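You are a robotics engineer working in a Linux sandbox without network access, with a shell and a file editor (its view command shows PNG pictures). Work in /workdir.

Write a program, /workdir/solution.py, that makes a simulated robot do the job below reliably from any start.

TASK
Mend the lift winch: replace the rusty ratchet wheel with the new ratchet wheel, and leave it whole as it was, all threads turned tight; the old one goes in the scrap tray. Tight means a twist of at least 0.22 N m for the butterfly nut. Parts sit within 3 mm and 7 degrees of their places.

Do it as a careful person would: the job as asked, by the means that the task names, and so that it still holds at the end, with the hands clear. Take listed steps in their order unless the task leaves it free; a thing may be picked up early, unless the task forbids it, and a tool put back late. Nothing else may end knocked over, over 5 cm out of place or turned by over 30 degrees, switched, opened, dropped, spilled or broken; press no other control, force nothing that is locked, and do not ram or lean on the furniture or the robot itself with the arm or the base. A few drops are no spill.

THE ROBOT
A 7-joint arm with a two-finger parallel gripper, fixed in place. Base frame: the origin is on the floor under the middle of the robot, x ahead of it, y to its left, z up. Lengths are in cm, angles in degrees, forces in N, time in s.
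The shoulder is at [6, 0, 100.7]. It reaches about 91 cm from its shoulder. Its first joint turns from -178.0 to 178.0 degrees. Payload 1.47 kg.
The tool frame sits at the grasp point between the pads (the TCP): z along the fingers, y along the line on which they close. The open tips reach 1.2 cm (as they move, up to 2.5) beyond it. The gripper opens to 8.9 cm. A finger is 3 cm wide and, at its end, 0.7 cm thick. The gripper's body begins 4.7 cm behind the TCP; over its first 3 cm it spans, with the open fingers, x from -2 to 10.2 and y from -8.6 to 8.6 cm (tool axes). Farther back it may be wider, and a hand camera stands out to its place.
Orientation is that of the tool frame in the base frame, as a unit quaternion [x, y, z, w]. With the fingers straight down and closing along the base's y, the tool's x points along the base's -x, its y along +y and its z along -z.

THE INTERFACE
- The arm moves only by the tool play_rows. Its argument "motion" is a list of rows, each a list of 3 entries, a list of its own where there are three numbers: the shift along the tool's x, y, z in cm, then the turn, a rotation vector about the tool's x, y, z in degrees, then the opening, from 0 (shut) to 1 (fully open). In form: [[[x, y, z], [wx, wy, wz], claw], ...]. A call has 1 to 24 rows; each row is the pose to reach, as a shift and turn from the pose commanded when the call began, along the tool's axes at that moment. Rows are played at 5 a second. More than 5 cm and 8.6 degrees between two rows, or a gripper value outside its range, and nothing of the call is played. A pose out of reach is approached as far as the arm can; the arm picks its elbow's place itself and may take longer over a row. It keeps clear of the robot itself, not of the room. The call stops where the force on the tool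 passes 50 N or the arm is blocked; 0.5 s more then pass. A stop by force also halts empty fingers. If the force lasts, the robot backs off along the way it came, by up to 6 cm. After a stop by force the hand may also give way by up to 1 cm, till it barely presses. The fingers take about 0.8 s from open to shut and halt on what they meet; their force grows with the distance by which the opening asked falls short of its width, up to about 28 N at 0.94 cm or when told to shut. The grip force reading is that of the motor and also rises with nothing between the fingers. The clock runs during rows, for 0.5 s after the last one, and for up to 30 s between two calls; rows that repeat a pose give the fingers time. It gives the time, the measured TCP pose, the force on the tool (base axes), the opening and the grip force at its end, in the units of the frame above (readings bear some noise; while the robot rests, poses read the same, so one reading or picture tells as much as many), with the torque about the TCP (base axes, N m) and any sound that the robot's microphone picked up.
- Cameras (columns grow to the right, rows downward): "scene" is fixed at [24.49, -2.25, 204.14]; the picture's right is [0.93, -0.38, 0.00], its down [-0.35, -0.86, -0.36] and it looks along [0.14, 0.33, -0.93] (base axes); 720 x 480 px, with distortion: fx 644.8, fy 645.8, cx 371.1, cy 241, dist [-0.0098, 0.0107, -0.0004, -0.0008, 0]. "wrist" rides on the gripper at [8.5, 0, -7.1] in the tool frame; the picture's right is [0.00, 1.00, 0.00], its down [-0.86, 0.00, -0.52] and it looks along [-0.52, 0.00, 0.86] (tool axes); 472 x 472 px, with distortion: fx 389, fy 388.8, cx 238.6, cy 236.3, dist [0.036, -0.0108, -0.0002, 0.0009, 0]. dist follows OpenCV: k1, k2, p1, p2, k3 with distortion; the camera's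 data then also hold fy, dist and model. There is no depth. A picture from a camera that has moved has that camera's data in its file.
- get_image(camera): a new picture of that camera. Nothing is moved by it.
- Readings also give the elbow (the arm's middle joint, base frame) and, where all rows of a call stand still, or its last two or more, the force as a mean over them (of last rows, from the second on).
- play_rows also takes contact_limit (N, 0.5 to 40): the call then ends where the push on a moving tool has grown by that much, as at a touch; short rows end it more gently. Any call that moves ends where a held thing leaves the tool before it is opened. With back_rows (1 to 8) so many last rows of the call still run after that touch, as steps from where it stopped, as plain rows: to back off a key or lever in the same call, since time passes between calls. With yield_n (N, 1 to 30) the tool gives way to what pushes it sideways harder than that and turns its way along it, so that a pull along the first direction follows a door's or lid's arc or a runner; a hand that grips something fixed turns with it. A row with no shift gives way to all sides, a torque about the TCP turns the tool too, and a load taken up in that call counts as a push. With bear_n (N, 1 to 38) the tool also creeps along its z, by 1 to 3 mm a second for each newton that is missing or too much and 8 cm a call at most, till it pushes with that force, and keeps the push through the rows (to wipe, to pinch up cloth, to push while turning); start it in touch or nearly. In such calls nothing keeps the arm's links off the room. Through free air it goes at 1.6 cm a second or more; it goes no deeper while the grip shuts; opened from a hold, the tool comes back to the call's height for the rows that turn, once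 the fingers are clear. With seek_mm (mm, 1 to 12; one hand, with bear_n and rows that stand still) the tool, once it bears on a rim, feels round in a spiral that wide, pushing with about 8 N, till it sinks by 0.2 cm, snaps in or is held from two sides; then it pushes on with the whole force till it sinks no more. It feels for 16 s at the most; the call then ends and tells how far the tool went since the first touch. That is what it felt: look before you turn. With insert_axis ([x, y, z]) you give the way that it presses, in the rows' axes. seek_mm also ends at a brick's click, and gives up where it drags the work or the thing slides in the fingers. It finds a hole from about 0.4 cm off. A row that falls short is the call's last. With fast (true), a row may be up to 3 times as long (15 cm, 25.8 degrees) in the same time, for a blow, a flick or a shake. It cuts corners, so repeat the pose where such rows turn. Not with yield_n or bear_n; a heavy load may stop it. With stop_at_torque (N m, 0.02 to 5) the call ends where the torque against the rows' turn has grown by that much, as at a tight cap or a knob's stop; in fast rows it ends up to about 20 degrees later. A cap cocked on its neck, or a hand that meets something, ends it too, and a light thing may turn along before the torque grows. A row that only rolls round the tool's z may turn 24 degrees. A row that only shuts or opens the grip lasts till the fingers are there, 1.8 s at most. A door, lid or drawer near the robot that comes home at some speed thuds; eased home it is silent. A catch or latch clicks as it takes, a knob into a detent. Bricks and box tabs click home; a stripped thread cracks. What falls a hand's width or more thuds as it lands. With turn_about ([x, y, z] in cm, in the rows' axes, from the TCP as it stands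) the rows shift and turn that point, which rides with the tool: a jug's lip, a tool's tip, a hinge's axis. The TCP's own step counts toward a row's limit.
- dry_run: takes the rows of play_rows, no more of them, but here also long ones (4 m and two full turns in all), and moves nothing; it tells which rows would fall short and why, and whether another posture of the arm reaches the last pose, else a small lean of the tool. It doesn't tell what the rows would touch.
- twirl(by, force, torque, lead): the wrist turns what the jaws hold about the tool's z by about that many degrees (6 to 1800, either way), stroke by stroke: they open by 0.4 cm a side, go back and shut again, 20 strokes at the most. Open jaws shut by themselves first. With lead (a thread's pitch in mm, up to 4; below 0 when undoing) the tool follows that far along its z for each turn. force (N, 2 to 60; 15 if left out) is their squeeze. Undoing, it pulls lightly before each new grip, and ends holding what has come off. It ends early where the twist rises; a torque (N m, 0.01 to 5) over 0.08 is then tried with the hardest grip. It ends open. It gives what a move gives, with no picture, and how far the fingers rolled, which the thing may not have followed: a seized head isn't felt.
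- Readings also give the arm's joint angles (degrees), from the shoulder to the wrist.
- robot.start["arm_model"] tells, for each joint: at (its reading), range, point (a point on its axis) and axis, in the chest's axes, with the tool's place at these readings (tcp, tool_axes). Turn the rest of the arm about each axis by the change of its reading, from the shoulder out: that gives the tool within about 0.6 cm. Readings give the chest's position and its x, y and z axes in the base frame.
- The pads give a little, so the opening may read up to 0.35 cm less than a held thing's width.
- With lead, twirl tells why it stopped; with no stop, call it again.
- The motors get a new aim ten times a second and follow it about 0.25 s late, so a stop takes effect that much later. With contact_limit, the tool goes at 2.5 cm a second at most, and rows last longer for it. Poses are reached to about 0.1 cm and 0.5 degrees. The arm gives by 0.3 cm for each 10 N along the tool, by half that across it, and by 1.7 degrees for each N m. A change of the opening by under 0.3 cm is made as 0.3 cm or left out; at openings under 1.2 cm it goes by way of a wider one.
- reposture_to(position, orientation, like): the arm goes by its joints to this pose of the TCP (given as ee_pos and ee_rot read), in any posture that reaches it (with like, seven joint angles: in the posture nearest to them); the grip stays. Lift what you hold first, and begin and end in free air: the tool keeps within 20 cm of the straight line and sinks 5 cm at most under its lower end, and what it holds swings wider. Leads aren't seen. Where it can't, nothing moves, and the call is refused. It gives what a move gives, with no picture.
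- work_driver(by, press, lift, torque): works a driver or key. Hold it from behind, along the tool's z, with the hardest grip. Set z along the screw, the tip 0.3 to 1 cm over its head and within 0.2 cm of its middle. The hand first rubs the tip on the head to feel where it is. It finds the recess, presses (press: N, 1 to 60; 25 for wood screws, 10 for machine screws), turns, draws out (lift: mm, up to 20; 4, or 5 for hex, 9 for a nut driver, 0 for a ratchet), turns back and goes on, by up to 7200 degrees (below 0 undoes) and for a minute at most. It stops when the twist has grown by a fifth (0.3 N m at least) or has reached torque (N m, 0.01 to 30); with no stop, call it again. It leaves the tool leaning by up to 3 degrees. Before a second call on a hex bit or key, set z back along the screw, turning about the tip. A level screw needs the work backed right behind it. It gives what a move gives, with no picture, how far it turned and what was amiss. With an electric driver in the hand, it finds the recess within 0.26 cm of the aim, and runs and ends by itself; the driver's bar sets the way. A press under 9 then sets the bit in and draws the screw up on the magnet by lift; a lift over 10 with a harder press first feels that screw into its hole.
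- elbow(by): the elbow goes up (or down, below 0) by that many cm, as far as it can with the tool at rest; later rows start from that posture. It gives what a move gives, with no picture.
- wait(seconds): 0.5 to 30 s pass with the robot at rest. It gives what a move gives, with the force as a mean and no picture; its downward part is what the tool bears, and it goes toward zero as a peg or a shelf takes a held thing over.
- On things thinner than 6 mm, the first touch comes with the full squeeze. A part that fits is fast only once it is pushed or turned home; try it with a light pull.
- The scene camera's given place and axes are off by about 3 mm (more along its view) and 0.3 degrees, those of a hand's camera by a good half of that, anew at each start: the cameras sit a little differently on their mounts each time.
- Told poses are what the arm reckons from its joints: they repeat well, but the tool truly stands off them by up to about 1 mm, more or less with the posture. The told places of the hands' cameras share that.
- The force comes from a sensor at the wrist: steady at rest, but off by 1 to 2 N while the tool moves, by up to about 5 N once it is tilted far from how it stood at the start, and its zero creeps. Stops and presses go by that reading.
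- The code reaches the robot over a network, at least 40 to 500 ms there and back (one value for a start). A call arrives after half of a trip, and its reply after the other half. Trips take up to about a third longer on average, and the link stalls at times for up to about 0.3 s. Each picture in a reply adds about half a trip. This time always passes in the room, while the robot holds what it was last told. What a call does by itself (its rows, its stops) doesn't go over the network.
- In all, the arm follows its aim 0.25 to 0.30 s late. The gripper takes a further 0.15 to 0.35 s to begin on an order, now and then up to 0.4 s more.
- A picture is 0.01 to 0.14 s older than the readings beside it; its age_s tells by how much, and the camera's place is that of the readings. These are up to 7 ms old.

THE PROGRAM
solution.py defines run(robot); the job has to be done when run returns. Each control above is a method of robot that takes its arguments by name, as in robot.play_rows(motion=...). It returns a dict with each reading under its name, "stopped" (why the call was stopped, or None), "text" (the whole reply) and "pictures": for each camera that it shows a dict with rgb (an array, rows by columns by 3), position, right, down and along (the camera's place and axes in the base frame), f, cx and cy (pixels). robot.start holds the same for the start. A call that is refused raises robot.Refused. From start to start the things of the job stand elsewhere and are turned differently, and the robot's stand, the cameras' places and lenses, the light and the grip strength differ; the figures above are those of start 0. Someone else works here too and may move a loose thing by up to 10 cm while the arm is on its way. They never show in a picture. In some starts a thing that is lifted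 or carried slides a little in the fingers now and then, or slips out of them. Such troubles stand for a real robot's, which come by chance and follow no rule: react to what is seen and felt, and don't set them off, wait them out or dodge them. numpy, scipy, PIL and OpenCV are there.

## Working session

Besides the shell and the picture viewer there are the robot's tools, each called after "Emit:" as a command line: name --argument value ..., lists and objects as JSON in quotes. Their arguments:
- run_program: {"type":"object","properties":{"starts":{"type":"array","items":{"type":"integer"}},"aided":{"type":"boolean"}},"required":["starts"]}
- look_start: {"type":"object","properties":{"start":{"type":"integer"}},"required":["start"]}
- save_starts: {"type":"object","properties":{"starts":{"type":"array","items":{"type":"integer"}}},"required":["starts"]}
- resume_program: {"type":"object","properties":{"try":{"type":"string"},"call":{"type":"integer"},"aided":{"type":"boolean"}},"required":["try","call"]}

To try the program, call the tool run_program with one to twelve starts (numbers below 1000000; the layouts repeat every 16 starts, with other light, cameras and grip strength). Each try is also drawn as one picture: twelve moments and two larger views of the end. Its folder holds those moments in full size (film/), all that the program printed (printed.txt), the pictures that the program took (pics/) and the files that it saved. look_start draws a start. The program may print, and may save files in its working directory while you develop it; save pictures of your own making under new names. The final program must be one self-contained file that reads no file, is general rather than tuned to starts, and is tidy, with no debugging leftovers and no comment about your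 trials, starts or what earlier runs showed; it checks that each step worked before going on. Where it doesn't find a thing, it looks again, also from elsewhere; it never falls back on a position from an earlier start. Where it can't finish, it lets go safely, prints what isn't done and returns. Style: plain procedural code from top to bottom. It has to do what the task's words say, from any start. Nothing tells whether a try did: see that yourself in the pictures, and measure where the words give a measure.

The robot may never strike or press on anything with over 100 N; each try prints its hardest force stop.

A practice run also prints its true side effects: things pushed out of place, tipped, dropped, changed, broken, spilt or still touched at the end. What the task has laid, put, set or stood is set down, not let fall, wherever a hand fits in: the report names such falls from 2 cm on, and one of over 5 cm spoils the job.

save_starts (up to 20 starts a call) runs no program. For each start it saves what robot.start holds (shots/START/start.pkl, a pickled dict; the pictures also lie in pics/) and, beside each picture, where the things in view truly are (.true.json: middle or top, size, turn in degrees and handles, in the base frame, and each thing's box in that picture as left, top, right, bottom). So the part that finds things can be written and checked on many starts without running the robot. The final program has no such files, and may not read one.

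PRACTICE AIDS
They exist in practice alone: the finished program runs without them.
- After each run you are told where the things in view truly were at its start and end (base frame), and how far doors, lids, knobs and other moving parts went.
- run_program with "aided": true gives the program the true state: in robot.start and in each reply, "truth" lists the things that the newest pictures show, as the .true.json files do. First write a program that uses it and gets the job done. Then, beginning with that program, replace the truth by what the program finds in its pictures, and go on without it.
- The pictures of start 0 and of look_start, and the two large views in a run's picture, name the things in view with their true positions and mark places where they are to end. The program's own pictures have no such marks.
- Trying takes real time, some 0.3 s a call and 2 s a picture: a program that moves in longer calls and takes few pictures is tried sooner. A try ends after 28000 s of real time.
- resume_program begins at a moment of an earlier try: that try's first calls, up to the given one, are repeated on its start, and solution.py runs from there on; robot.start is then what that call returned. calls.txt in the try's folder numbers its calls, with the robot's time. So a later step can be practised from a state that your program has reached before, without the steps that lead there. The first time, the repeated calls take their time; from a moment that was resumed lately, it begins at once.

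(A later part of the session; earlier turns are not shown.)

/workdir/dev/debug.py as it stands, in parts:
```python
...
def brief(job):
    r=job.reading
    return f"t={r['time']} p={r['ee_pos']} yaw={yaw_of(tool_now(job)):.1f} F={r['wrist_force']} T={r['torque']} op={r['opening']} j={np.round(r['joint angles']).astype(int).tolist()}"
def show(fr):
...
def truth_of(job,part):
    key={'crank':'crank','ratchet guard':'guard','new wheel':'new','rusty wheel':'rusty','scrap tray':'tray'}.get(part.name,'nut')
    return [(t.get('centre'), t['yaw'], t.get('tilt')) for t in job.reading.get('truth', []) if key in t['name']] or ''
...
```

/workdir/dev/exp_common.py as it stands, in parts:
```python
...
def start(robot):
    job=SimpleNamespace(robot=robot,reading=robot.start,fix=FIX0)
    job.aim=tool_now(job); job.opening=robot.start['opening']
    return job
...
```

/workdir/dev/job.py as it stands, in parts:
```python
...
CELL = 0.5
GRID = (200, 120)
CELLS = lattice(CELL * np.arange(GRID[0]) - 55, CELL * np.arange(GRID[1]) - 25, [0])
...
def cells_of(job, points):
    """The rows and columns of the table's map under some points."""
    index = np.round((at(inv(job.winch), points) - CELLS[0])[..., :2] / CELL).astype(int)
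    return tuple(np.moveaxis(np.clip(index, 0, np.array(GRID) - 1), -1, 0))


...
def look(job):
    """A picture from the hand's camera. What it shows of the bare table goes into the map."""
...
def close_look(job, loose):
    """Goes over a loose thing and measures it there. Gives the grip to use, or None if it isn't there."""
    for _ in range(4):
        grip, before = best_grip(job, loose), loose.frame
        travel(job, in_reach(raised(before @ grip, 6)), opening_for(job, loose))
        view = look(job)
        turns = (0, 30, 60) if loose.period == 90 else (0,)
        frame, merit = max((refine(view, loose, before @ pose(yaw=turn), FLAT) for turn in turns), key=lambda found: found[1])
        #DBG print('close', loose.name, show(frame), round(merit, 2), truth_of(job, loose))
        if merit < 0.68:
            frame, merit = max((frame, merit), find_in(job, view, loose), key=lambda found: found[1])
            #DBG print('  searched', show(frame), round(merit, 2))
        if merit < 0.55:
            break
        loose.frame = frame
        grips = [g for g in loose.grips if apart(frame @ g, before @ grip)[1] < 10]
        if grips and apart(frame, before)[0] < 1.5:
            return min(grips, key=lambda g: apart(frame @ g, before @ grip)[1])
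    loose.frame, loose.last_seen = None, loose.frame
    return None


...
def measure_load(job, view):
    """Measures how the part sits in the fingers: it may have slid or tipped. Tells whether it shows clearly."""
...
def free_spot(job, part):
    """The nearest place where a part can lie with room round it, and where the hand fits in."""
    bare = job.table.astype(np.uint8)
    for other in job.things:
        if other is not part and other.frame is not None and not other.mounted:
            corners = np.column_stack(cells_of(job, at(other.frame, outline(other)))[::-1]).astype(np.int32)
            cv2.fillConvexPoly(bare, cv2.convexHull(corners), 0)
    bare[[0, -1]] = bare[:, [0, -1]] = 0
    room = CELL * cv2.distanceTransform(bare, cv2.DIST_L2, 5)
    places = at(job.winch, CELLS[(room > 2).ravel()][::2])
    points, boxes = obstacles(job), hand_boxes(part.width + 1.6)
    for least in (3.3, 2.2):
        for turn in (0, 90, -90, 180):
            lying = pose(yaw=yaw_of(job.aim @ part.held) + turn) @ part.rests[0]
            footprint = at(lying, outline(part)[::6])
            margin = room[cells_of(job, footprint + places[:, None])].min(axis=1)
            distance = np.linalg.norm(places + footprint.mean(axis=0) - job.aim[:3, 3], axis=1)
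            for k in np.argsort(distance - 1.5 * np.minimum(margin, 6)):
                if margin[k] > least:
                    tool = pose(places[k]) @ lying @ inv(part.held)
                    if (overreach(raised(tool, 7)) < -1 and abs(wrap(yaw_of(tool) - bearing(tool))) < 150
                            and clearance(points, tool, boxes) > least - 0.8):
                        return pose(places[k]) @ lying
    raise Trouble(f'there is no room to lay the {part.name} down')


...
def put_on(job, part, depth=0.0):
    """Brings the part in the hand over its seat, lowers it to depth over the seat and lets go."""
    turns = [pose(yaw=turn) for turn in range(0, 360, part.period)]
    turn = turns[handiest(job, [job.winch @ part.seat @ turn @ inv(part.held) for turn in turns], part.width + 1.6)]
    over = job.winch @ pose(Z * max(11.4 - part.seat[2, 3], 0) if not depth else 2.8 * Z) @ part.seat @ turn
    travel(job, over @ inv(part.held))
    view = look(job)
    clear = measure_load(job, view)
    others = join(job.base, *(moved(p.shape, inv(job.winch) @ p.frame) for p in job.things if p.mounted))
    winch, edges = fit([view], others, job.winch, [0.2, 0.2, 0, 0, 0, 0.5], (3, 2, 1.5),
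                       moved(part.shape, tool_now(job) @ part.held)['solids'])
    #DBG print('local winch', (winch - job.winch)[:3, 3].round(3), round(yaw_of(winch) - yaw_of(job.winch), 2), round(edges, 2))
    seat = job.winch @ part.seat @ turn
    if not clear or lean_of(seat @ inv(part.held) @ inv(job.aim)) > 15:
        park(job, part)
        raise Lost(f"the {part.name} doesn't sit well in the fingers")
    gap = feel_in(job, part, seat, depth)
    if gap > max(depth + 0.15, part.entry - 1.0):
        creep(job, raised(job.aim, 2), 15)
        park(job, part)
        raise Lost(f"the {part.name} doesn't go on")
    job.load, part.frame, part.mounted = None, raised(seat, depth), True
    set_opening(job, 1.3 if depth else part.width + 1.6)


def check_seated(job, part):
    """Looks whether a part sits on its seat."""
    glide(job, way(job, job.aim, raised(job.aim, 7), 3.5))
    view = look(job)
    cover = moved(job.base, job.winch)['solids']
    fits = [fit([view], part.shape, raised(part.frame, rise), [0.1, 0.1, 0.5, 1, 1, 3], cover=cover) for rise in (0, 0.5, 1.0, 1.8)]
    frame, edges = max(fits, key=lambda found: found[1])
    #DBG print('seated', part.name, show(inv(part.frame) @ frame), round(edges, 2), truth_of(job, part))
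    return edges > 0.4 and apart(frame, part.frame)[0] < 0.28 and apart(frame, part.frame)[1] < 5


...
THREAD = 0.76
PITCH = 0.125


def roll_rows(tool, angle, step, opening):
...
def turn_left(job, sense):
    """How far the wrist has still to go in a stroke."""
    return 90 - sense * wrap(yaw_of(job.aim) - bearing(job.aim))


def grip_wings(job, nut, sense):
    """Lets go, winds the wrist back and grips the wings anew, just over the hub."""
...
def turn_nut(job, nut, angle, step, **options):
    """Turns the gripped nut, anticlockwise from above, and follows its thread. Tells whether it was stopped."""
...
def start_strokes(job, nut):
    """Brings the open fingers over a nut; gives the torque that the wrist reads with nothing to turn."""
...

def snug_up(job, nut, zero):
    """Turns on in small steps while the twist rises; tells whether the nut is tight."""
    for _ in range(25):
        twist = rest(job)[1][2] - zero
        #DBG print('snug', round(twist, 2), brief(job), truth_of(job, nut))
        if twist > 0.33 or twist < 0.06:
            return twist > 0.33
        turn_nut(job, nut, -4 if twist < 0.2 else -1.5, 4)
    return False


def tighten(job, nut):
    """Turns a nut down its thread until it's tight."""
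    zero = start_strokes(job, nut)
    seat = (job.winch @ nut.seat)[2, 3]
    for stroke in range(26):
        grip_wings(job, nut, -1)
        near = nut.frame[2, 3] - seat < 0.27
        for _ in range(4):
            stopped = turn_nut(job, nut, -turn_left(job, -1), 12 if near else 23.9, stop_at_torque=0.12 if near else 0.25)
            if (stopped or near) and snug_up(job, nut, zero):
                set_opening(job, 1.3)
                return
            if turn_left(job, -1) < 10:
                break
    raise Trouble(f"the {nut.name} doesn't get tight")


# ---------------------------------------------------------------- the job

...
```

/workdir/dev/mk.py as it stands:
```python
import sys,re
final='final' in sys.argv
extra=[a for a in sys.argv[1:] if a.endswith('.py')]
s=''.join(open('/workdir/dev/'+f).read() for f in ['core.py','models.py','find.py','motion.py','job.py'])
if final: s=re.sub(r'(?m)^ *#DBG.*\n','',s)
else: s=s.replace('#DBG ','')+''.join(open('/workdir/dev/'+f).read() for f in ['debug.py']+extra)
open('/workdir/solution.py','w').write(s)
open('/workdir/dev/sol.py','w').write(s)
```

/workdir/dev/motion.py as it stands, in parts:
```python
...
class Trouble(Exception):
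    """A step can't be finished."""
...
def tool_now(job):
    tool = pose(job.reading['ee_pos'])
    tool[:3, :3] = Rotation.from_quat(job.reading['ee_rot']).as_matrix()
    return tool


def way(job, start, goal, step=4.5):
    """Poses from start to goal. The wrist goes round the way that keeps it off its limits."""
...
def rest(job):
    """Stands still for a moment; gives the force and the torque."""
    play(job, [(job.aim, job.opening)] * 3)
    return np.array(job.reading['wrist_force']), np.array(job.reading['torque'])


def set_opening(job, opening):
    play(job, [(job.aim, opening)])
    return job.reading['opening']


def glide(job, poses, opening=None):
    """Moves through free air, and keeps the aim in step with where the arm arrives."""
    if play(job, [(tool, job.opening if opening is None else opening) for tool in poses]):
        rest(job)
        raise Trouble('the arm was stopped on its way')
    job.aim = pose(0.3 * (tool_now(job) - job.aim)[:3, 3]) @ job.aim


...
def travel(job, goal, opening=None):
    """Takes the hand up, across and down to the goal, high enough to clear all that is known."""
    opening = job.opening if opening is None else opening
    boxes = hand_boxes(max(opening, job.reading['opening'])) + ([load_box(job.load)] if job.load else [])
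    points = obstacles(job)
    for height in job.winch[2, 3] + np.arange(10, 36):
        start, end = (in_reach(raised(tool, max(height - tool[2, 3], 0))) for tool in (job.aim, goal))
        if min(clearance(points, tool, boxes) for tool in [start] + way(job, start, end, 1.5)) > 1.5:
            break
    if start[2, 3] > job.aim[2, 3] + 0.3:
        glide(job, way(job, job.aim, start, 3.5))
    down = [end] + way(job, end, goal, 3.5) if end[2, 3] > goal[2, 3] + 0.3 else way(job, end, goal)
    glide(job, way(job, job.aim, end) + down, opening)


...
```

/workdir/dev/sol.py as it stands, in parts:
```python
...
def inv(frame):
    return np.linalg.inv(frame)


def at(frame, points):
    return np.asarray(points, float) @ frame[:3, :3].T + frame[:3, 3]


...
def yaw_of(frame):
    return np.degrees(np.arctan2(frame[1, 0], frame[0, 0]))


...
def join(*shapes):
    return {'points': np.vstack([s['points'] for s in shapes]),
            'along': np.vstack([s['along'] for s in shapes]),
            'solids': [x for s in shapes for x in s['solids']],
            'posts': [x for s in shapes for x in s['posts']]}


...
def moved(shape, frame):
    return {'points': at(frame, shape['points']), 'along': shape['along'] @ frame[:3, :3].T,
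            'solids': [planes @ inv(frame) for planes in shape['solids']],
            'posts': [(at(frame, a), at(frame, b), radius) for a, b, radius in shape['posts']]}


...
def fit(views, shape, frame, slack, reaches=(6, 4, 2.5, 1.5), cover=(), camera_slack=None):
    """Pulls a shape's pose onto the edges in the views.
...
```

```bash
cd /workdir/dev && python3 - <<'E'
s=open('job.py').read()
a=s.index('def snug_up'); b=s.index('# ---------------------------------------------------------------- the job')
s=s[:a]+'''def snug_up(job, nut, zero):
    """Turns on in small steps until the nut stands hard against its seat; tells whether it does."""
    for _ in range(36):
        #DBG print('snug', round(job.reading['torque'][2] - zero, 2), round(yaw_of(tool_now(job)), 1), end='; ')
        if job.reading['torque'][2] - zero > TIGHT and rest(job)[1][2] - zero > TIGHT:
            #DBG print(brief(job), truth_of(job, nut))
            return True
        turn_nut(job, nut, -1.5, 1.5)
    return False


def tighten(job, nut):
    """Turns a nut down its thread until it's tight."""
    zero = start_strokes(job, nut)
    seat = (job.winch @ nut.seat)[2, 3]
    for stroke in range(22):
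        grip_wings(job, nut, -1)
        near = nut.frame[2, 3] - seat < 0.16
        stopped = turn_nut(job, nut, -turn_left(job, -1), 9 if near else 23.9, stop_at_torque=0.12 if near else 0.25)
        seating = (stopped and near) or abs(job.reading['torque'][2] - zero) > 0.09
        if seating and snug_up(job, nut, zero):
            set_opening(job, 1.3)
            return
    raise Trouble(f"the {nut.name} doesn't get tight")


'''+s[b:]
s=s.replace("PITCH = 0.125\n","PITCH = 0.125\nTIGHT = 0.33\n")
s=s.replace("""    others = join(job.base, *(moved(p.shape, inv(job.winch) @ p.frame) for p in job.things if p.mounted))
    winch, edges = fit([view], others, job.winch, [0.2, 0.2, 0, 0, 0, 0.5], (3, 2, 1.5),
                       moved(part.shape, tool_now(job) @ part.held)['solids'])
    #DBG print('local winch', (winch - job.winch)[:3, 3].round(3), round(yaw_of(winch) - yaw_of(job.winch), 2), round(edges, 2))
""","")
s=s.replace("""    view = look(job)
    clear = measure_load(job, view)
""","""    clear = measure_load(job, look(job))
""")
s=s.replace("[0.1, 0.1, 0.5, 1, 1, 3], cover=cover)","[0.1, 0.1, 0.5, 2, 2, 3], cover=cover)").replace("[0] < 0.28 and","[0] < 0.45 and")
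s=s.replace("""    places = at(job.winch, CELLS[(room > 2).ravel()][::2])
""","""    bench = cv2.fillConvexPoly(np.zeros(GRID, np.uint8), cv2.convexHull(cv2.findNonZero(bare)), 1)
    bench[cells_of(job, job.card)] = 0
    inland = CELL * cv2.distanceTransform(bench, cv2.DIST_L2, 5)
    places = at(job.winch, CELLS[(room > 2).ravel()][::2])
""")
s=s.replace("""            for k in np.argsort(distance - 1.5 * np.minimum(margin, 6)):""","""            safety = inland[cells_of(job, places)]
            for k in np.argsort(distance - 1.5 * np.minimum(margin, 5) - 2.5 * np.minimum(safety, 10)):""")
s=s.replace('''"""The nearest place where a part can lie with room round it, and where the hand fits in."""''','''"""A near place where a part can lie with room round it, well off the card and the table's edge."""''')
open('job.py','w').write(s)
s=open('motion.py').read()
s=s.replace("""    if start[2, 3] > job.aim[2, 3] + 0.3:
        glide(job, way(job, job.aim, start, 3.5))
    down = [end] + way(job, end, goal, 3.5) if end[2, 3] > goal[2, 3] + 0.3 else way(job, end, goal)
    glide(job, way(job, job.aim, end) + down, opening)""","""    step = 1.8 if job.load else 4.5
    if start[2, 3] > job.aim[2, 3] + 0.3:
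        glide(job, way(job, job.aim, start, 0.8 * step))
    down = [end] + way(job, end, goal, 0.8 * step) if end[2, 3] > goal[2, 3] + 0.3 else way(job, end, goal)
    glide(job, way(job, job.aim, end, step) + down, opening)""")
open('motion.py','w').write(s)
s=open('debug.py').read()
s=s.replace("""j={np.round(r['joint angles']).astype(int).tolist()}\"""","""j={np.round(r['joint angles']).astype(int).tolist()}\".replace(', ',',')""")
open('debug.py','w').write(s)
E
python3 mk.py; python3 -c "import sol"
```

```text
(no output)
```

Emit:
run_program --starts '[1,2,3,7,12,13]' --aided true

```text
start 1: the program ran to its end; ended at 164 s after 71 calls; force stops 0; side effects: none; picture: runs/012_start1/film.png
truly, at the start (base frame, cm): new ratchet wheel middle [33.5, 52.5, 75.1], turned -9.0 degrees; ratchet guard middle [49.2, 35.6, 78.9], turned -45.0 degrees; winch crank middle [44.8, 40.1, 83.4], turned -45.0 degrees; butterfly nut middle [51.3, 33.5, 80.9], turned -45.0 degrees; butterfly nut middle [48.1, 36.8, 83.9], turned -45.0 degrees; scrap top [66.5, 21.2, 74.4], turned -45.0 degrees
truly, at the end (base frame, cm): new ratchet wheel middle [33.5, 52.5, 75.1], turned -9.0 degrees; ratchet guard middle [49.2, 35.6, 78.9], turned -45.0 degrees; winch crank middle [44.8, 40.1, 83.4], turned -45.0 degrees; butterfly nut middle [51.3, 33.5, 80.9], turned -45.0 degrees; butterfly nut middle [25.8, 56.2, 75.0], turned 131.0 degrees; scrap top [66.5, 21.2, 74.4], turned -45.0 degrees
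69 t=124.2 p=[48.14,36.73,87.3] yaw=-48.8 F=[-1.0,-0.8,0.7] T=[-0.02,0.03,0.01] op=0.39 j=[64,25,-26,103,13,56,81]
lift t=128.0 p=[48.19,36.63,87.33] yaw=131.1 F=[0.6,-1.2,-0.2] T=[-0.01,-0.05,0.0] op=0.39 j=[40,22,1,104,-1,54,-90]
wings crank's nut 0.75 t=132.8 p=[48.13,36.73,87.37] yaw=-49.0 F=[-0.4,-0.5,0.0] T=[0.0,0.03,-0.01] op=0.39 j=[62,24,-24,103,12,55,82]
   [v07] t=142.6
held crank's nut was [ 0.   -0.    3.69] ypr [   0.    0. -180.] now [0.1  0.03 3.76] ypr [  0.1  -1.1 180. ] 0.75 [([51.3, 33.5, 80.9], -45.0, 0), ([44.5, 54.6, 82.1], 131.0, 0)]
still free 116 28
   [v08] t=145.0
held crank's nut was [ 0.1  -0.    3.76] ypr [   0.    -1.1 -180. ] now [0.14 0.02 3.76] ypr [  0.2  -1.1 180. ] 0.83 [([51.3, 33.5, 80.9], -45.0, 0), ([37.9, 61.1, 82.1], 131.0, 2)]
still free 117 45
   [v09] t=147.4
held crank's nut was [ 0.14 -0.    3.76] ypr [   0.    -1.1 -180. ] now [0.08 0.08 3.76] ypr [  -0.3   -1.1 -180. ] 0.56 [([51.3, 33.5, 80.9], -45.0, 0), ([28.7, 61.1, 82.1], 131.0, 2)]
still free 118 19
   [v10] t=149.6
held crank's nut was [ 0.08 -0.    3.76] ypr [   0.    -1.1 -180. ] now [0.12 0.07 3.76] ypr [ -0.5  -1.1 180. ] 0.62 [([51.3, 33.5, 80.9], -45.0, 0), ([36.4, 60.4, 82.0], 131.0, 2)]
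still free 115 54
   [v11] t=151.6
held crank's nut was [ 0.12 -0.    3.76] ypr [   0.    -1.1 -180. ] now [0.09 0.02 3.76] ypr [  0.   -1.1 180. ] 0.8 [([51.3, 33.5, 80.9], -45.0, 0), ([42.9, 59.7, 82.1], 131.0, 2)]
still free 116 28
Traceback (most recent call last):
  File "solution.py", line 1276, in run
    step(job, part)
    ~~~~^^^^^^^^^^^
  File "solution.py", line 1219, in remove
    (scrap if part is job.rusty_wheel else park)(job, part)
    ~~~~~~~~~~~~~~~~~~~~~~~~~~~~~~~~~~~~~~~~~~~~^^^^^^^^^^^
  File "solution.py", line 1008, in park
    raise Trouble(f"the {part.name} can't be laid down")
<run_path>.Trouble: the crank's nut can't be laid down
Stopped: the crank's nut can't be laid down. Not done: remove the crank's nut, remove the crank, remove the guard's nut, remove the ratchet guard, remove the rusty wheel, install the new wheel, install the ratchet guard, install the guard's nut, install the crank, install the crank's nut.
   [v12] t=154.8
held crank's nut was [ 0.09 -0.    3.76] ypr [   0.    -1.1 -180. ] now [0.13 0.03 3.76] ypr [  0.   -1.1 180. ] 0.8 [([51.3, 33.5, 80.9], -45.0, 0), ([25.9, 56.2, 82.1], 131.0, 2)]
still free 116 7
lay crank's nut True -0.02672143269730043 [([51.3, 33.5, 80.9], -45.0, 0), ([25.9, 56.3, 75.1], 131.0, 2)]

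start 2: the program ran to its end; ended at 679 s after 337 calls; force stops 0; side effects: none; picture: runs/012_start2/film.png
truly, at the start (base frame, cm): new ratchet wheel middle [26.8, 48.9, 75.1], turned -24.0 degrees; ratchet guard middle [38.6, 32.1, 78.9], turned -45.0 degrees; winch crank middle [34.2, 36.5, 83.4], turned -45.0 degrees; butterfly nut middle [40.7, 30.0, 80.9], turned -45.0 degrees; butterfly nut middle [37.5, 33.2, 83.9], turned -45.0 degrees; rusty ratchet wheel middle [37.5, 33.2, 79.1], turned -45.0 degrees; scrap top [55.9, 17.7, 74.4], turned -45.0 degrees
truly, at the end (base frame, cm): ratchet guard middle [38.6, 32.2, 78.9], turned -45.0 degrees; winch crank middle [34.3, 36.6, 83.4], turned -47.0 degrees; butterfly nut middle [40.7, 30.0, 80.9], turned 106.0 degrees; butterfly nut middle [37.5, 33.2, 83.9], turned -45.0 degrees; rusty ratchet wheel middle [55.8, 17.6, 75.5], turned -75.0 degrees; scrap top [55.9, 17.7, 74.4], turned -45.0 degrees; scrap tray middle [55.9, 17.7, 75.4], turned -45.0 degrees; leaflet middle [62.1, 52.8, 87.3], turned -41.0 degrees
.0, 0)]
feel crank's nut 0 [0. 0. 0.] 0.77 err [ 0.02 -0.06] t=568.8 p=[37.46,33.29,87.31] yaw=135.3 F=[0.5,-0.2,-0.8] T=[0.04,0.02,0.0] op=0.4 j=[17,6,30,128,-4,47,-86] [([40.7, 30.0, 80.9], 106.0, 0), ([37.5, 33.2, 84.6], -45.0, 0)]
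wings crank's nut 0.76 t=574.0 p=[37.5,33.26,87.35] yaw=135.3 F=[-0.2,-0.9,-0.4] T=[0.08,0.03,0.01] op=0.4 j=[17,6,30,128,-4,48,-86]
wings crank's nut 0.7 t=581.7 p=[37.51,33.28,87.39] yaw=136.6 F=[-0.9,-0.8,-0.3] T=[0.01,-0.02,0.0] op=0.4 j=[20,5,27,128,-3,48,-88]
wings crank's nut 0.64 t=589.3 p=[37.51,33.26,87.33] yaw=136.6 F=[-0.8,-1.2,1.1] T=[-0.03,0.07,0.01] op=0.4 j=[22,5,25,128,-3,48,-88]
wings crank's nut 0.57 t=596.4 p=[37.52,33.27,87.19] yaw=136.7 F=[-1.8,-2.0,-0.6] T=[-0.01,0.02,-0.01] op=0.4 j=[24,6,23,128,-3,47,-88]
wings crank's nut 0.51 t=603.4 p=[37.52,33.26,87.09] yaw=136.6 F=[-1.2,-1.1,-0.5] T=[-0.06,0.03,-0.02] op=0.4 j=[25,6,22,128,-3,47,-88]
wings crank's nut 0.45 t=610.4 p=[37.52,33.26,87.02] yaw=136.7 F=[-1.6,-1.9,-0.5] T=[-0.01,0.06,0.0] op=0.4 j=[26,6,21,128,-3,47,-88]
wings crank's nut 0.39 t=617.3 p=[37.53,33.23,86.96] yaw=136.6 F=[-1.7,-2.0,-0.5] T=[-0.04,0.05,-0.02] op=0.4 j=[26,6,20,128,-2,47,-88]
wings crank's nut 0.32 t=625.7 p=[37.51,33.26,87.03] yaw=136.6 F=[-0.8,-0.9,1.7] T=[0.01,-0.01,-0.01] op=0.4 j=[27,5,20,128,-2,47,-88]
wings crank's nut 0.26 t=632.4 p=[37.53,33.24,86.86] yaw=136.7 F=[-0.4,0.2,-0.9] T=[-0.04,0.01,0.01] op=0.4 j=[27,6,19,128,-2,46,-88]
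wings crank's nut 0.2 t=639.3 p=[37.49,33.27,86.84] yaw=137.0 F=[-1.1,-1.3,-1.0] T=[-0.02,0.06,0.03] op=0.4 j=[27,6,19,128,-2,47,-89]
wings crank's nut 0.14 t=646.4 p=[37.48,33.3,86.72] yaw=136.7 F=[-1.0,-0.6,-0.7] T=[-0.03,-0.03,0.02] op=0.4 j=[28,6,19,128,-2,46,-88]
wings crank's nut 0.07 t=655.6 p=[37.53,33.25,86.69] yaw=136.8 F=[-0.7,-1.0,-0.1] T=[-0.04,0.05,0.01] op=0.4 j=[28,6,19,128,-3,46,-88]
snug -0.15 -26.1; snug 0.15 -26.7; snug 0.16 -28.2; snug 0.18 -29.7; snug 0.21 -31.2; snug 0.22 -32.6; snug 0.24 -34.2; snug 0.25 -35.6; snug 0.27 -37.1; snug 0.28 -38.4; snug 0.3 -40.1; snug 0.31 -41.3; snug 0.31 -43.0; snug 0.3 -44.5; snug 0.42 -45.8; t=673.5 p=[37.52,33.25,86.63] yaw=-45.8 F=[0.6,-0.3,-0.5] T=[-0.03,0.05,0.44] op=0.43 j=[36,6,11,128,-2,46,94] [([40.7, 30.0, 80.9], 106.0, 0), ([37.5, 33.2, 83.9], -45.0, 0)]
   [v30] t=676.2
seated crank's nut [ 0.03 -0.02  0.15] ypr [1.8 0.4 0.2] 0.83 [([40.7, 30.0, 80.9], 106.0, 0), ([37.5, 33.2, 83.9], -45.0, 0)]
The new wheel is in, the rusty one is in the tray, and both nuts are tight.

start 3: the program ran to its end; ended at 737 s after 350 calls; force stops 0; side effects: none; picture: runs/012_start3/film.png
truly, at the start (base frame, cm): new ratchet wheel middle [23.0, 50.4, 75.1], turned 164.0 degrees; ratchet guard middle [38.6, 39.2, 78.9], turned -45.0 degrees; winch crank middle [34.2, 43.6, 83.4], turned -45.0 degrees; butterfly nut middle [40.7, 37.0, 80.9], turned -45.0 degrees; butterfly nut middle [37.5, 40.3, 83.9], turned -45.0 degrees; scrap top [55.9, 24.7, 74.4], turned -45.0 degrees; leaflet middle [62.9, 55.1, 87.3], turned -43.0 degrees
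truly, at the end (base frame, cm): ratchet guard middle [38.7, 39.2, 78.9], turned -45.0 degrees; winch crank middle [34.3, 43.7, 83.4], turned -47.0 degrees; butterfly nut middle [40.7, 37.0, 80.9], turned -91.0 degrees; butterfly nut middle [37.5, 40.3, 83.9], turned -46.0 degrees; rusty ratchet wheel middle [56.1, 24.8, 75.5], turned -76.0 degrees; scrap top [55.9, 24.7, 74.4], turned -45.0 degrees; leaflet middle [62.9, 55.1, 87.3], turned -43.0 degrees; scrap tray middle [55.9, 24.7, 75.4], turned -45.0 degrees
0.03] t=618.3 p=[37.56,40.19,87.28] yaw=-44.3 F=[-0.3,0.5,0.4] T=[0.01,-0.03,0.02] op=0.4 j=[-63,-41,104,113,45,64,65] [([40.7, 37.0, 80.9], -91.0, 0), ([37.5, 40.3, 84.6], -44.0, 0)]
wings crank's nut 0.76 t=625.4 p=[37.63,40.16,87.34] yaw=135.6 F=[-0.1,0.2,0.3] T=[-0.02,-0.03,0.0] op=0.4 j=[-84,-20,133,115,18,52,-97]
wings crank's nut 0.7 t=632.8 p=[37.64,40.16,87.31] yaw=142.3 F=[0.7,0.7,0.2] T=[0.03,-0.01,0.01] op=0.4 j=[-85,-20,133,115,18,52,-103]
wings crank's nut 0.64 t=640.4 p=[37.61,40.19,87.23] yaw=142.4 F=[-0.2,-0.1,0.4] T=[-0.01,-0.02,0.02] op=0.4 j=[-85,-20,133,115,18,52,-104]
wings crank's nut 0.57 t=648.0 p=[37.62,40.19,87.16] yaw=142.6 F=[0.1,0.3,0.3] T=[0.0,0.02,0.01] op=0.4 j=[-84,-20,132,116,19,52,-104]
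wings crank's nut 0.51 t=655.7 p=[37.59,40.2,87.06] yaw=142.2 F=[0.0,0.4,0.4] T=[-0.01,0.0,0.0] op=0.4 j=[-83,-21,132,115,19,52,-104]
wings crank's nut 0.45 t=663.1 p=[37.6,40.2,87.01] yaw=142.6 F=[0.6,1.1,0.2] T=[-0.02,0.0,0.02] op=0.4 j=[-83,-21,131,115,20,52,-105]
wings crank's nut 0.39 t=670.1 p=[37.61,40.2,86.97] yaw=142.6 F=[-0.4,-0.1,0.2] T=[-0.01,-0.01,0.01] op=0.4 j=[-83,-21,131,115,20,52,-105]
wings crank's nut 0.32 t=677.1 p=[37.62,40.2,86.93] yaw=142.4 F=[0.6,0.3,0.4] T=[-0.01,0.03,-0.01] op=0.4 j=[-84,-21,132,115,19,52,-104]
wings crank's nut 0.26 t=684.7 p=[37.61,40.18,86.81] yaw=142.4 F=[0.3,0.7,0.5] T=[0.01,-0.02,0.01] op=0.4 j=[-84,-21,133,115,19,52,-104]
wings crank's nut 0.2 t=691.9 p=[37.66,40.16,86.85] yaw=142.7 F=[-0.1,-0.1,0.3] T=[-0.02,-0.01,0.02] op=0.4 j=[-83,-21,131,115,20,52,-105]
wings crank's nut 0.14 t=699.2 p=[37.59,40.19,86.73] yaw=142.4 F=[0.5,1.1,0.3] T=[-0.02,-0.01,-0.02] op=0.4 j=[-84,-21,133,116,19,52,-104]
wings crank's nut 0.07 t=709.7 p=[37.67,40.17,86.69] yaw=142.3 F=[-0.3,-0.1,0.4] T=[-0.04,0.02,-0.03] op=0.4 j=[-84,-21,133,115,19,52,-104]
snug -0.15 -25.9; snug 0.14 -26.5; snug 0.16 -27.9; snug 0.19 -29.5; snug 0.19 -31.2; snug 0.22 -32.7; snug 0.23 -34.1; snug 0.26 -35.4; snug 0.26 -37.0; snug 0.3 -38.5; snug 0.31 -39.9; snug 0.31 -41.3; snug 0.31 -42.8; snug 0.32 -44.4; snug 0.33 -46.2; snug 0.64 -46.8; t=732.1 p=[37.3,40.46,86.62] yaw=-46.8 F=[1.8,2.4,0.4] T=[0.05,-0.03,0.64] op=0.44 j=[-62,-45,102,113,50,66,66] [([40.7, 37.0, 80.9], -91.0, 0), ([37.5, 40.3, 83.9], -46.0, 0)]
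   [v33] t=734.5
seated crank's nut [ 0.01 -0.03  0.07] ypr [2.2 0.5 0.3] 0.79 [([40.7, 37.0, 80.9], -91.0, 0), ([37.5, 40.3, 83.9], -46.0, 0)]
The new wheel is in, the rusty one is in the tray, and both nuts are tight.

start 7: the program ran to its end; ended at 709 s after 340 calls; force stops 0; side effects: none; picture: runs/012_start7/film.png
truly, at the start (base frame, cm): new ratchet wheel middle [54.0, 53.1, 75.1], turned 151.0 degrees; ratchet guard middle [49.2, 42.7, 78.9], turned -45.0 degrees; winch crank middle [44.8, 47.1, 83.4], turned -45.0 degrees; butterfly nut middle [51.3, 40.6, 80.9], turned -45.0 degrees; butterfly nut middle [48.1, 43.8, 83.9], turned -45.0 degrees; rusty ratchet wheel middle [48.1, 43.8, 79.1], turned -45.0 degrees; scrap top [66.5, 28.3, 74.4], turned -45.0 degrees
truly, at the end (base frame, cm): ratchet guard middle [49.3, 42.7, 78.9], turned -45.0 degrees; winch crank middle [44.9, 47.2, 83.4], turned -47.0 degrees; butterfly nut middle [51.3, 40.6, 80.9], turned 107.0 degrees; butterfly nut middle [48.1, 43.8, 83.9], turned -45.0 degrees; rusty ratchet wheel middle [66.5, 28.3, 75.5], turned -75.0 degrees; scrap top [66.5, 28.3, 74.4], turned -45.0 degrees; scrap tray middle [66.5, 28.3, 75.4], turned -45.0 degrees; leaflet middle [75.6, 59.2, 87.3], turned -55.0 degrees
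107.0, 0), ([48.2, 43.9, 86.4], -45.0, 1)]
feel crank's nut 0 [0. 0. 0.] 0.79 err [ 0.01 -0.01] t=601.5 p=[48.18,43.72,87.48] yaw=135.6 F=[0.2,0.4,1.1] T=[-0.04,0.08,0.0] op=0.4 j=[28,34,23,89,-14,61,-81] [([51.3, 40.6, 80.9], 107.0, 0), ([48.1, 43.8, 84.6], -45.0, 0)]
wings crank's nut 0.76 t=607.1 p=[48.21,43.66,87.16] yaw=135.6 F=[0.7,0.4,0.8] T=[0.0,0.03,-0.01] op=0.4 j=[28,34,22,89,-14,60,-81]
wings crank's nut 0.7 t=614.0 p=[48.22,43.66,87.13] yaw=136.1 F=[-0.5,-0.8,0.7] T=[-0.05,0.1,0.0] op=0.4 j=[29,33,22,89,-14,60,-82]
wings crank's nut 0.64 t=620.8 p=[48.24,43.64,87.11] yaw=136.2 F=[-0.2,-0.9,0.7] T=[-0.03,0.11,0.03] op=0.4 j=[29,33,21,89,-13,60,-82]
wings crank's nut 0.57 t=627.8 p=[48.18,43.67,87.03] yaw=136.0 F=[-0.6,-0.7,1.0] T=[-0.04,0.1,0.0] op=0.4 j=[29,33,21,90,-13,60,-82]
wings crank's nut 0.51 t=634.6 p=[48.22,43.67,86.99] yaw=136.1 F=[-0.3,-0.8,0.7] T=[-0.03,0.11,-0.02] op=0.4 j=[30,33,20,90,-12,60,-83]
wings crank's nut 0.45 t=642.0 p=[48.26,43.64,86.94] yaw=136.0 F=[0.4,-0.3,0.8] T=[0.01,0.1,0.0] op=0.4 j=[30,33,20,90,-13,59,-82]
wings crank's nut 0.39 t=648.7 p=[48.17,43.69,86.84] yaw=136.0 F=[0.4,0.1,0.6] T=[0.01,0.02,-0.02] op=0.4 j=[31,33,18,90,-12,59,-83]
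wings crank's nut 0.32 t=655.6 p=[48.19,43.71,86.82] yaw=136.1 F=[-1.8,-1.3,1.5] T=[-0.03,0.13,0.0] op=0.4 j=[32,33,17,90,-11,59,-83]
wings crank's nut 0.26 t=662.5 p=[48.23,43.67,86.68] yaw=136.1 F=[-0.5,-1.0,0.9] T=[-0.02,0.09,0.01] op=0.4 j=[33,33,16,90,-10,59,-84]
wings crank's nut 0.2 t=669.3 p=[48.24,43.64,86.65] yaw=136.2 F=[0.1,-0.5,0.8] T=[0.0,0.05,-0.01] op=0.4 j=[34,33,15,90,-9,58,-85]
wings crank's nut 0.14 t=676.3 p=[48.21,43.67,86.62] yaw=136.0 F=[-0.7,-1.3,1.0] T=[0.01,0.09,0.0] op=0.4 j=[34,33,15,90,-9,59,-84]
wings crank's nut 0.07 t=685.9 p=[48.25,43.66,86.57] yaw=136.2 F=[-0.7,-1.2,0.8] T=[-0.05,0.09,0.01] op=0.4 j=[35,33,14,90,-9,59,-85]
snug -0.16 -27.3; snug 0.18 -28.0; snug 0.21 -29.4; snug 0.17 -31.1; snug 0.24 -32.3; snug 0.26 -33.8; snug 0.28 -35.2; snug 0.29 -36.8; snug 0.31 -38.2; snug 0.31 -39.6; snug 0.32 -41.1; snug 0.32 -42.8; snug 0.33 -44.3; snug 0.49 -45.4; t=704.5 p=[48.0,43.87,86.46] yaw=-45.4 F=[0.7,0.0,0.6] T=[-0.02,0.08,0.5] op=0.45 j=[61,34,-19,90,12,59,84] [([51.3, 40.6, 80.9], 107.0, 0), ([48.1, 43.8, 83.9], -45.0, 0)]
   [v37] t=707.0
seated crank's nut [0.03 0.02 0.2 ] ypr [ 1.5  0.6 -0.2] 0.69 [([51.3, 40.6, 80.9], 107.0, 0), ([48.1, 43.8, 83.9], -45.0, 0)]
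The new wheel is in, the rusty one is in the tray, and both nuts are tight.

start 12: the program ran to its end; ended at 282 s after 118 calls; force stops 0; side effects: none; picture: runs/012_start12/film.png
truly, at the start (base frame, cm): new ratchet wheel middle [29.7, 61.1, 75.1], turned -81.0 degrees; ratchet guard middle [49.2, 49.8, 78.9], turned -45.0 degrees; winch crank middle [44.8, 54.2, 83.4], turned -45.0 degrees; butterfly nut middle [51.3, 47.6, 80.9], turned -45.0 degrees; butterfly nut middle [48.1, 50.9, 83.9], turned -45.0 degrees; scrap top [66.5, 35.3, 74.4], turned -45.0 degrees
truly, at the end (base frame, cm): new ratchet wheel middle [29.7, 61.1, 75.1], turned -81.0 degrees; ratchet guard middle [49.2, 49.8, 78.9], turned -45.0 degrees; winch crank middle [25.0, 70.9, 76.5], turned 45.0 degrees; butterfly nut middle [33.0, 54.1, 75.0], turned -43.0 degrees; butterfly nut middle [52.7, 35.6, 75.0], turned -40.0 degrees; rusty ratchet wheel middle [48.1, 50.9, 79.1], turned -45.0 degrees; scrap top [66.5, 35.3, 74.4], turned -45.0 degrees; leaflet middle [70.4, 64.2, 87.3], turned -61.0 degrees; scrap tray middle [66.5, 35.3, 75.4], turned -45.0 degrees
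2.0,2.1,0.0] T=[0.06,-0.11,-0.02] op=0.39 j=[60,46,-20,74,17,63,81]
wings guard's nut 0.25 t=200.6 p=[51.39,47.61,83.89] yaw=-43.6 F=[1.8,1.5,-0.2] T=[0.14,-0.09,-0.01] op=0.39 j=[59,46,-20,73,16,63,82]
wings guard's nut 0.31 t=207.7 p=[51.38,47.6,83.92] yaw=-43.7 F=[1.5,1.5,0.3] T=[0.11,-0.1,-0.03] op=0.39 j=[58,46,-18,73,15,63,82]
wings guard's nut 0.38 t=214.8 p=[51.36,47.65,84.03] yaw=-43.5 F=[1.6,1.5,0.2] T=[0.09,-0.07,-0.02] op=0.39 j=[58,46,-18,74,14,63,82]
wings guard's nut 0.44 t=221.6 p=[51.36,47.61,84.08] yaw=-43.8 F=[1.8,1.1,0.2] T=[0.12,-0.1,-0.02] op=0.39 j=[58,46,-17,74,14,63,83]
wings guard's nut 0.5 t=228.3 p=[51.38,47.61,84.16] yaw=-43.6 F=[2.0,1.7,0.2] T=[0.1,-0.08,-0.03] op=0.39 j=[58,46,-17,73,13,63,83]
wings guard's nut 0.56 t=235.3 p=[51.37,47.6,84.23] yaw=-43.7 F=[1.8,1.3,0.2] T=[0.11,-0.05,-0.03] op=0.39 j=[57,45,-16,73,13,63,83]
wings guard's nut 0.63 t=242.4 p=[51.36,47.6,84.2] yaw=-43.8 F=[1.9,1.4,0.3] T=[0.1,-0.05,-0.05] op=0.39 j=[56,45,-14,74,12,63,84]
lift t=246.2 p=[51.29,47.66,84.27] yaw=137.0 F=[0.7,2.7,0.1] T=[0.1,-0.05,-0.05] op=0.39 j=[34,46,18,73,-15,63,-83]
wings guard's nut 0.69 t=250.7 p=[51.37,47.61,84.3] yaw=-43.6 F=[1.5,1.4,0.4] T=[0.13,-0.12,0.02] op=0.39 j=[55,45,-12,74,10,62,85]
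   [v09] t=260.8
held guard's nut was [ 0.   -0.    3.69] ypr [   0.    0. -180.] now [ 0.01 -0.04  3.69] ypr [ -0.1   0.  180. ] 0.73 [([32.9, 54.0, 81.9], -44.0, 0), ([52.7, 35.6, 75.0], -40.0, 0)]
still free 113 0
lay guard's nut True 0.07256562698501057 [([33.0, 54.1, 75.0], -44.0, 0), ([52.7, 35.6, 75.0], -40.0, 0)]
===== remove ratchet guard 266.1
draw ratchet guard t=274.8 p=[49.21,49.65,80.41] yaw=134.9 F=[-0.7,-0.6,0.6] T=[0.02,-0.12,-0.04] op=5.8 j=[36,49,20,74,-17,60,-77]
Traceback (most recent call last):
  File "solution.py", line 1276, in run
    step(job, part)
    ~~~~^^^^^^^^^^^
  File "solution.py", line 1219, in remove
    (scrap if part is job.rusty_wheel else park)(job, part)
    ~~~~~~~~~~~~~~~~~~~~~~~~~~~~~~~~~~~~~~~~~~~~^^^^^^^^^^^
  File "solution.py", line 1000, in park
    spot = free_spot(job, part)
  File "solution.py", line 961, in free_spot
    raise Trouble(f'there is no room to lay the {part.name} down')
<run_path>.Trouble: there is no room to lay the ratchet guard down
Stopped: there is no room to lay the ratchet guard down. Not done: remove the ratchet guard, remove the rusty wheel, install the new wheel, install the ratchet guard, install the guard's nut, install the crank, install the crank's nut.

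start 13: the program ran to its end; ended at 689 s after 328 calls; force stops 0; side effects: none; picture: runs/012_start13/film.png
truly, at the start (base frame, cm): new ratchet wheel middle [38.3, 39.5, 75.1], turned 51.0 degrees; ratchet guard middle [49.2, 42.7, 78.9], turned -45.0 degrees; winch crank middle [44.8, 47.1, 83.4], turned -45.0 degrees; butterfly nut middle [51.3, 40.6, 80.9], turned -45.0 degrees; butterfly nut middle [48.1, 43.8, 83.9], turned -45.0 degrees; scrap top [66.5, 28.3, 74.4], turned -45.0 degrees
truly, at the end (base frame, cm): ratchet guard middle [49.2, 42.6, 78.9], turned -46.0 degrees; winch crank middle [44.9, 47.2, 83.4], turned -47.0 degrees; butterfly nut middle [51.3, 40.6, 80.9], turned 109.0 degrees; butterfly nut middle [48.1, 43.8, 83.9], turned -45.0 degrees; rusty ratchet wheel middle [66.4, 28.2, 75.5], turned -75.0 degrees; scrap top [66.5, 28.3, 74.4], turned -45.0 degrees; scrap tray middle [66.5, 28.3, 75.4], turned -45.0 degrees; leaflet middle [82.2, 58.3, 87.3], turned -44.0 degrees
rank's nut 0 [0. 0. 0.] 0.83 err [0.07 0.08] t=578.7 p=[48.13,43.84,87.3] yaw=134.8 F=[0.1,-0.2,0.4] T=[0.1,0.01,0.01] op=0.39 j=[26,34,26,89,-17,61,-79] [([51.3, 40.6, 80.9], 109.0, 0), ([48.1, 43.8, 84.6], -45.0, 0)]
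wings crank's nut 0.76 t=584.0 p=[48.15,43.82,87.3] yaw=134.8 F=[1.6,0.9,0.1] T=[0.11,0.0,0.0] op=0.39 j=[26,34,26,89,-17,61,-79]
wings crank's nut 0.7 t=590.8 p=[48.11,43.82,87.16] yaw=136.2 F=[1.9,1.5,0.0] T=[0.12,0.0,0.01] op=0.39 j=[25,34,27,89,-17,60,-80]
wings crank's nut 0.64 t=597.9 p=[48.11,43.87,87.16] yaw=136.2 F=[2.2,1.6,0.0] T=[0.11,0.01,-0.01] op=0.39 j=[26,34,25,89,-16,60,-80]
wings crank's nut 0.57 t=605.4 p=[48.12,43.86,87.13] yaw=136.3 F=[2.1,1.4,0.1] T=[0.16,0.0,-0.01] op=0.39 j=[26,34,26,89,-16,60,-80]
wings crank's nut 0.51 t=612.5 p=[48.14,43.81,87.06] yaw=136.1 F=[2.0,1.5,-0.1] T=[0.17,-0.06,0.0] op=0.39 j=[26,34,25,89,-15,60,-81]
wings crank's nut 0.45 t=619.3 p=[48.17,43.79,86.94] yaw=136.2 F=[2.0,1.4,0.0] T=[0.14,0.0,-0.02] op=0.39 j=[28,34,24,89,-15,60,-81]
wings crank's nut 0.39 t=626.4 p=[48.16,43.81,86.94] yaw=136.2 F=[1.5,0.6,-0.1] T=[0.13,-0.01,0.01] op=0.39 j=[28,34,23,90,-14,59,-81]
wings crank's nut 0.32 t=633.2 p=[48.14,43.79,86.85] yaw=136.3 F=[1.9,1.3,-0.1] T=[0.13,-0.03,0.0] op=0.39 j=[29,34,22,90,-14,59,-82]
wings crank's nut 0.26 t=640.3 p=[48.11,43.87,86.81] yaw=136.3 F=[1.8,1.0,-0.3] T=[0.15,0.01,0.01] op=0.39 j=[29,34,22,90,-14,59,-82]
wings crank's nut 0.2 t=647.1 p=[48.12,43.82,86.73] yaw=136.3 F=[1.3,0.8,0.1] T=[0.11,-0.05,-0.03] op=0.39 j=[31,33,20,90,-12,59,-83]
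wings crank's nut 0.14 t=654.2 p=[48.12,43.83,86.65] yaw=136.2 F=[1.4,0.7,-0.1] T=[0.11,0.0,-0.01] op=0.39 j=[30,34,20,90,-12,59,-83]
wings crank's nut 0.07 t=663.8 p=[48.13,43.77,86.65] yaw=136.2 F=[1.7,1.1,-0.1] T=[0.12,-0.01,0.0] op=0.39 j=[31,33,19,90,-12,59,-83]
snug -0.12 -23.7; snug 0.15 -24.6; snug 0.16 -26.0; snug 0.18 -27.7; snug 0.2 -28.8; snug 0.21 -30.6; snug 0.22 -31.8; snug 0.26 -33.5; snug 0.25 -34.9; snug 0.27 -36.2; snug 0.29 -38.0; snug 0.31 -39.2; snug 0.31 -40.9; snug 0.32 -42.3; snug 0.32 -43.8; snug 0.32 -45.5; snug 0.5 -46.2; t=684.1 p=[48.01,43.9,86.57] yaw=-46.2 F=[0.2,-0.5,0.1] T=[-0.09,-0.1,0.49] op=0.44 j=[57,33,-14,90,8,58,87] [([51.3, 40.6, 80.9], 109.0, 0), ([48.1, 43.8, 83.9], -46.0, 0)]
   [v32] t=686.9
seated crank's nut [0.04 0.01 0.15] ypr [ 1.6  0.6 -0. ] 0.9 [([51.3, 40.6, 80.9], 109.0, 0), ([48.1, 43.8, 83.9], -45.0, 0)]
The new wheel is in, the rusty one is in the tray, and both nuts are tight.
```

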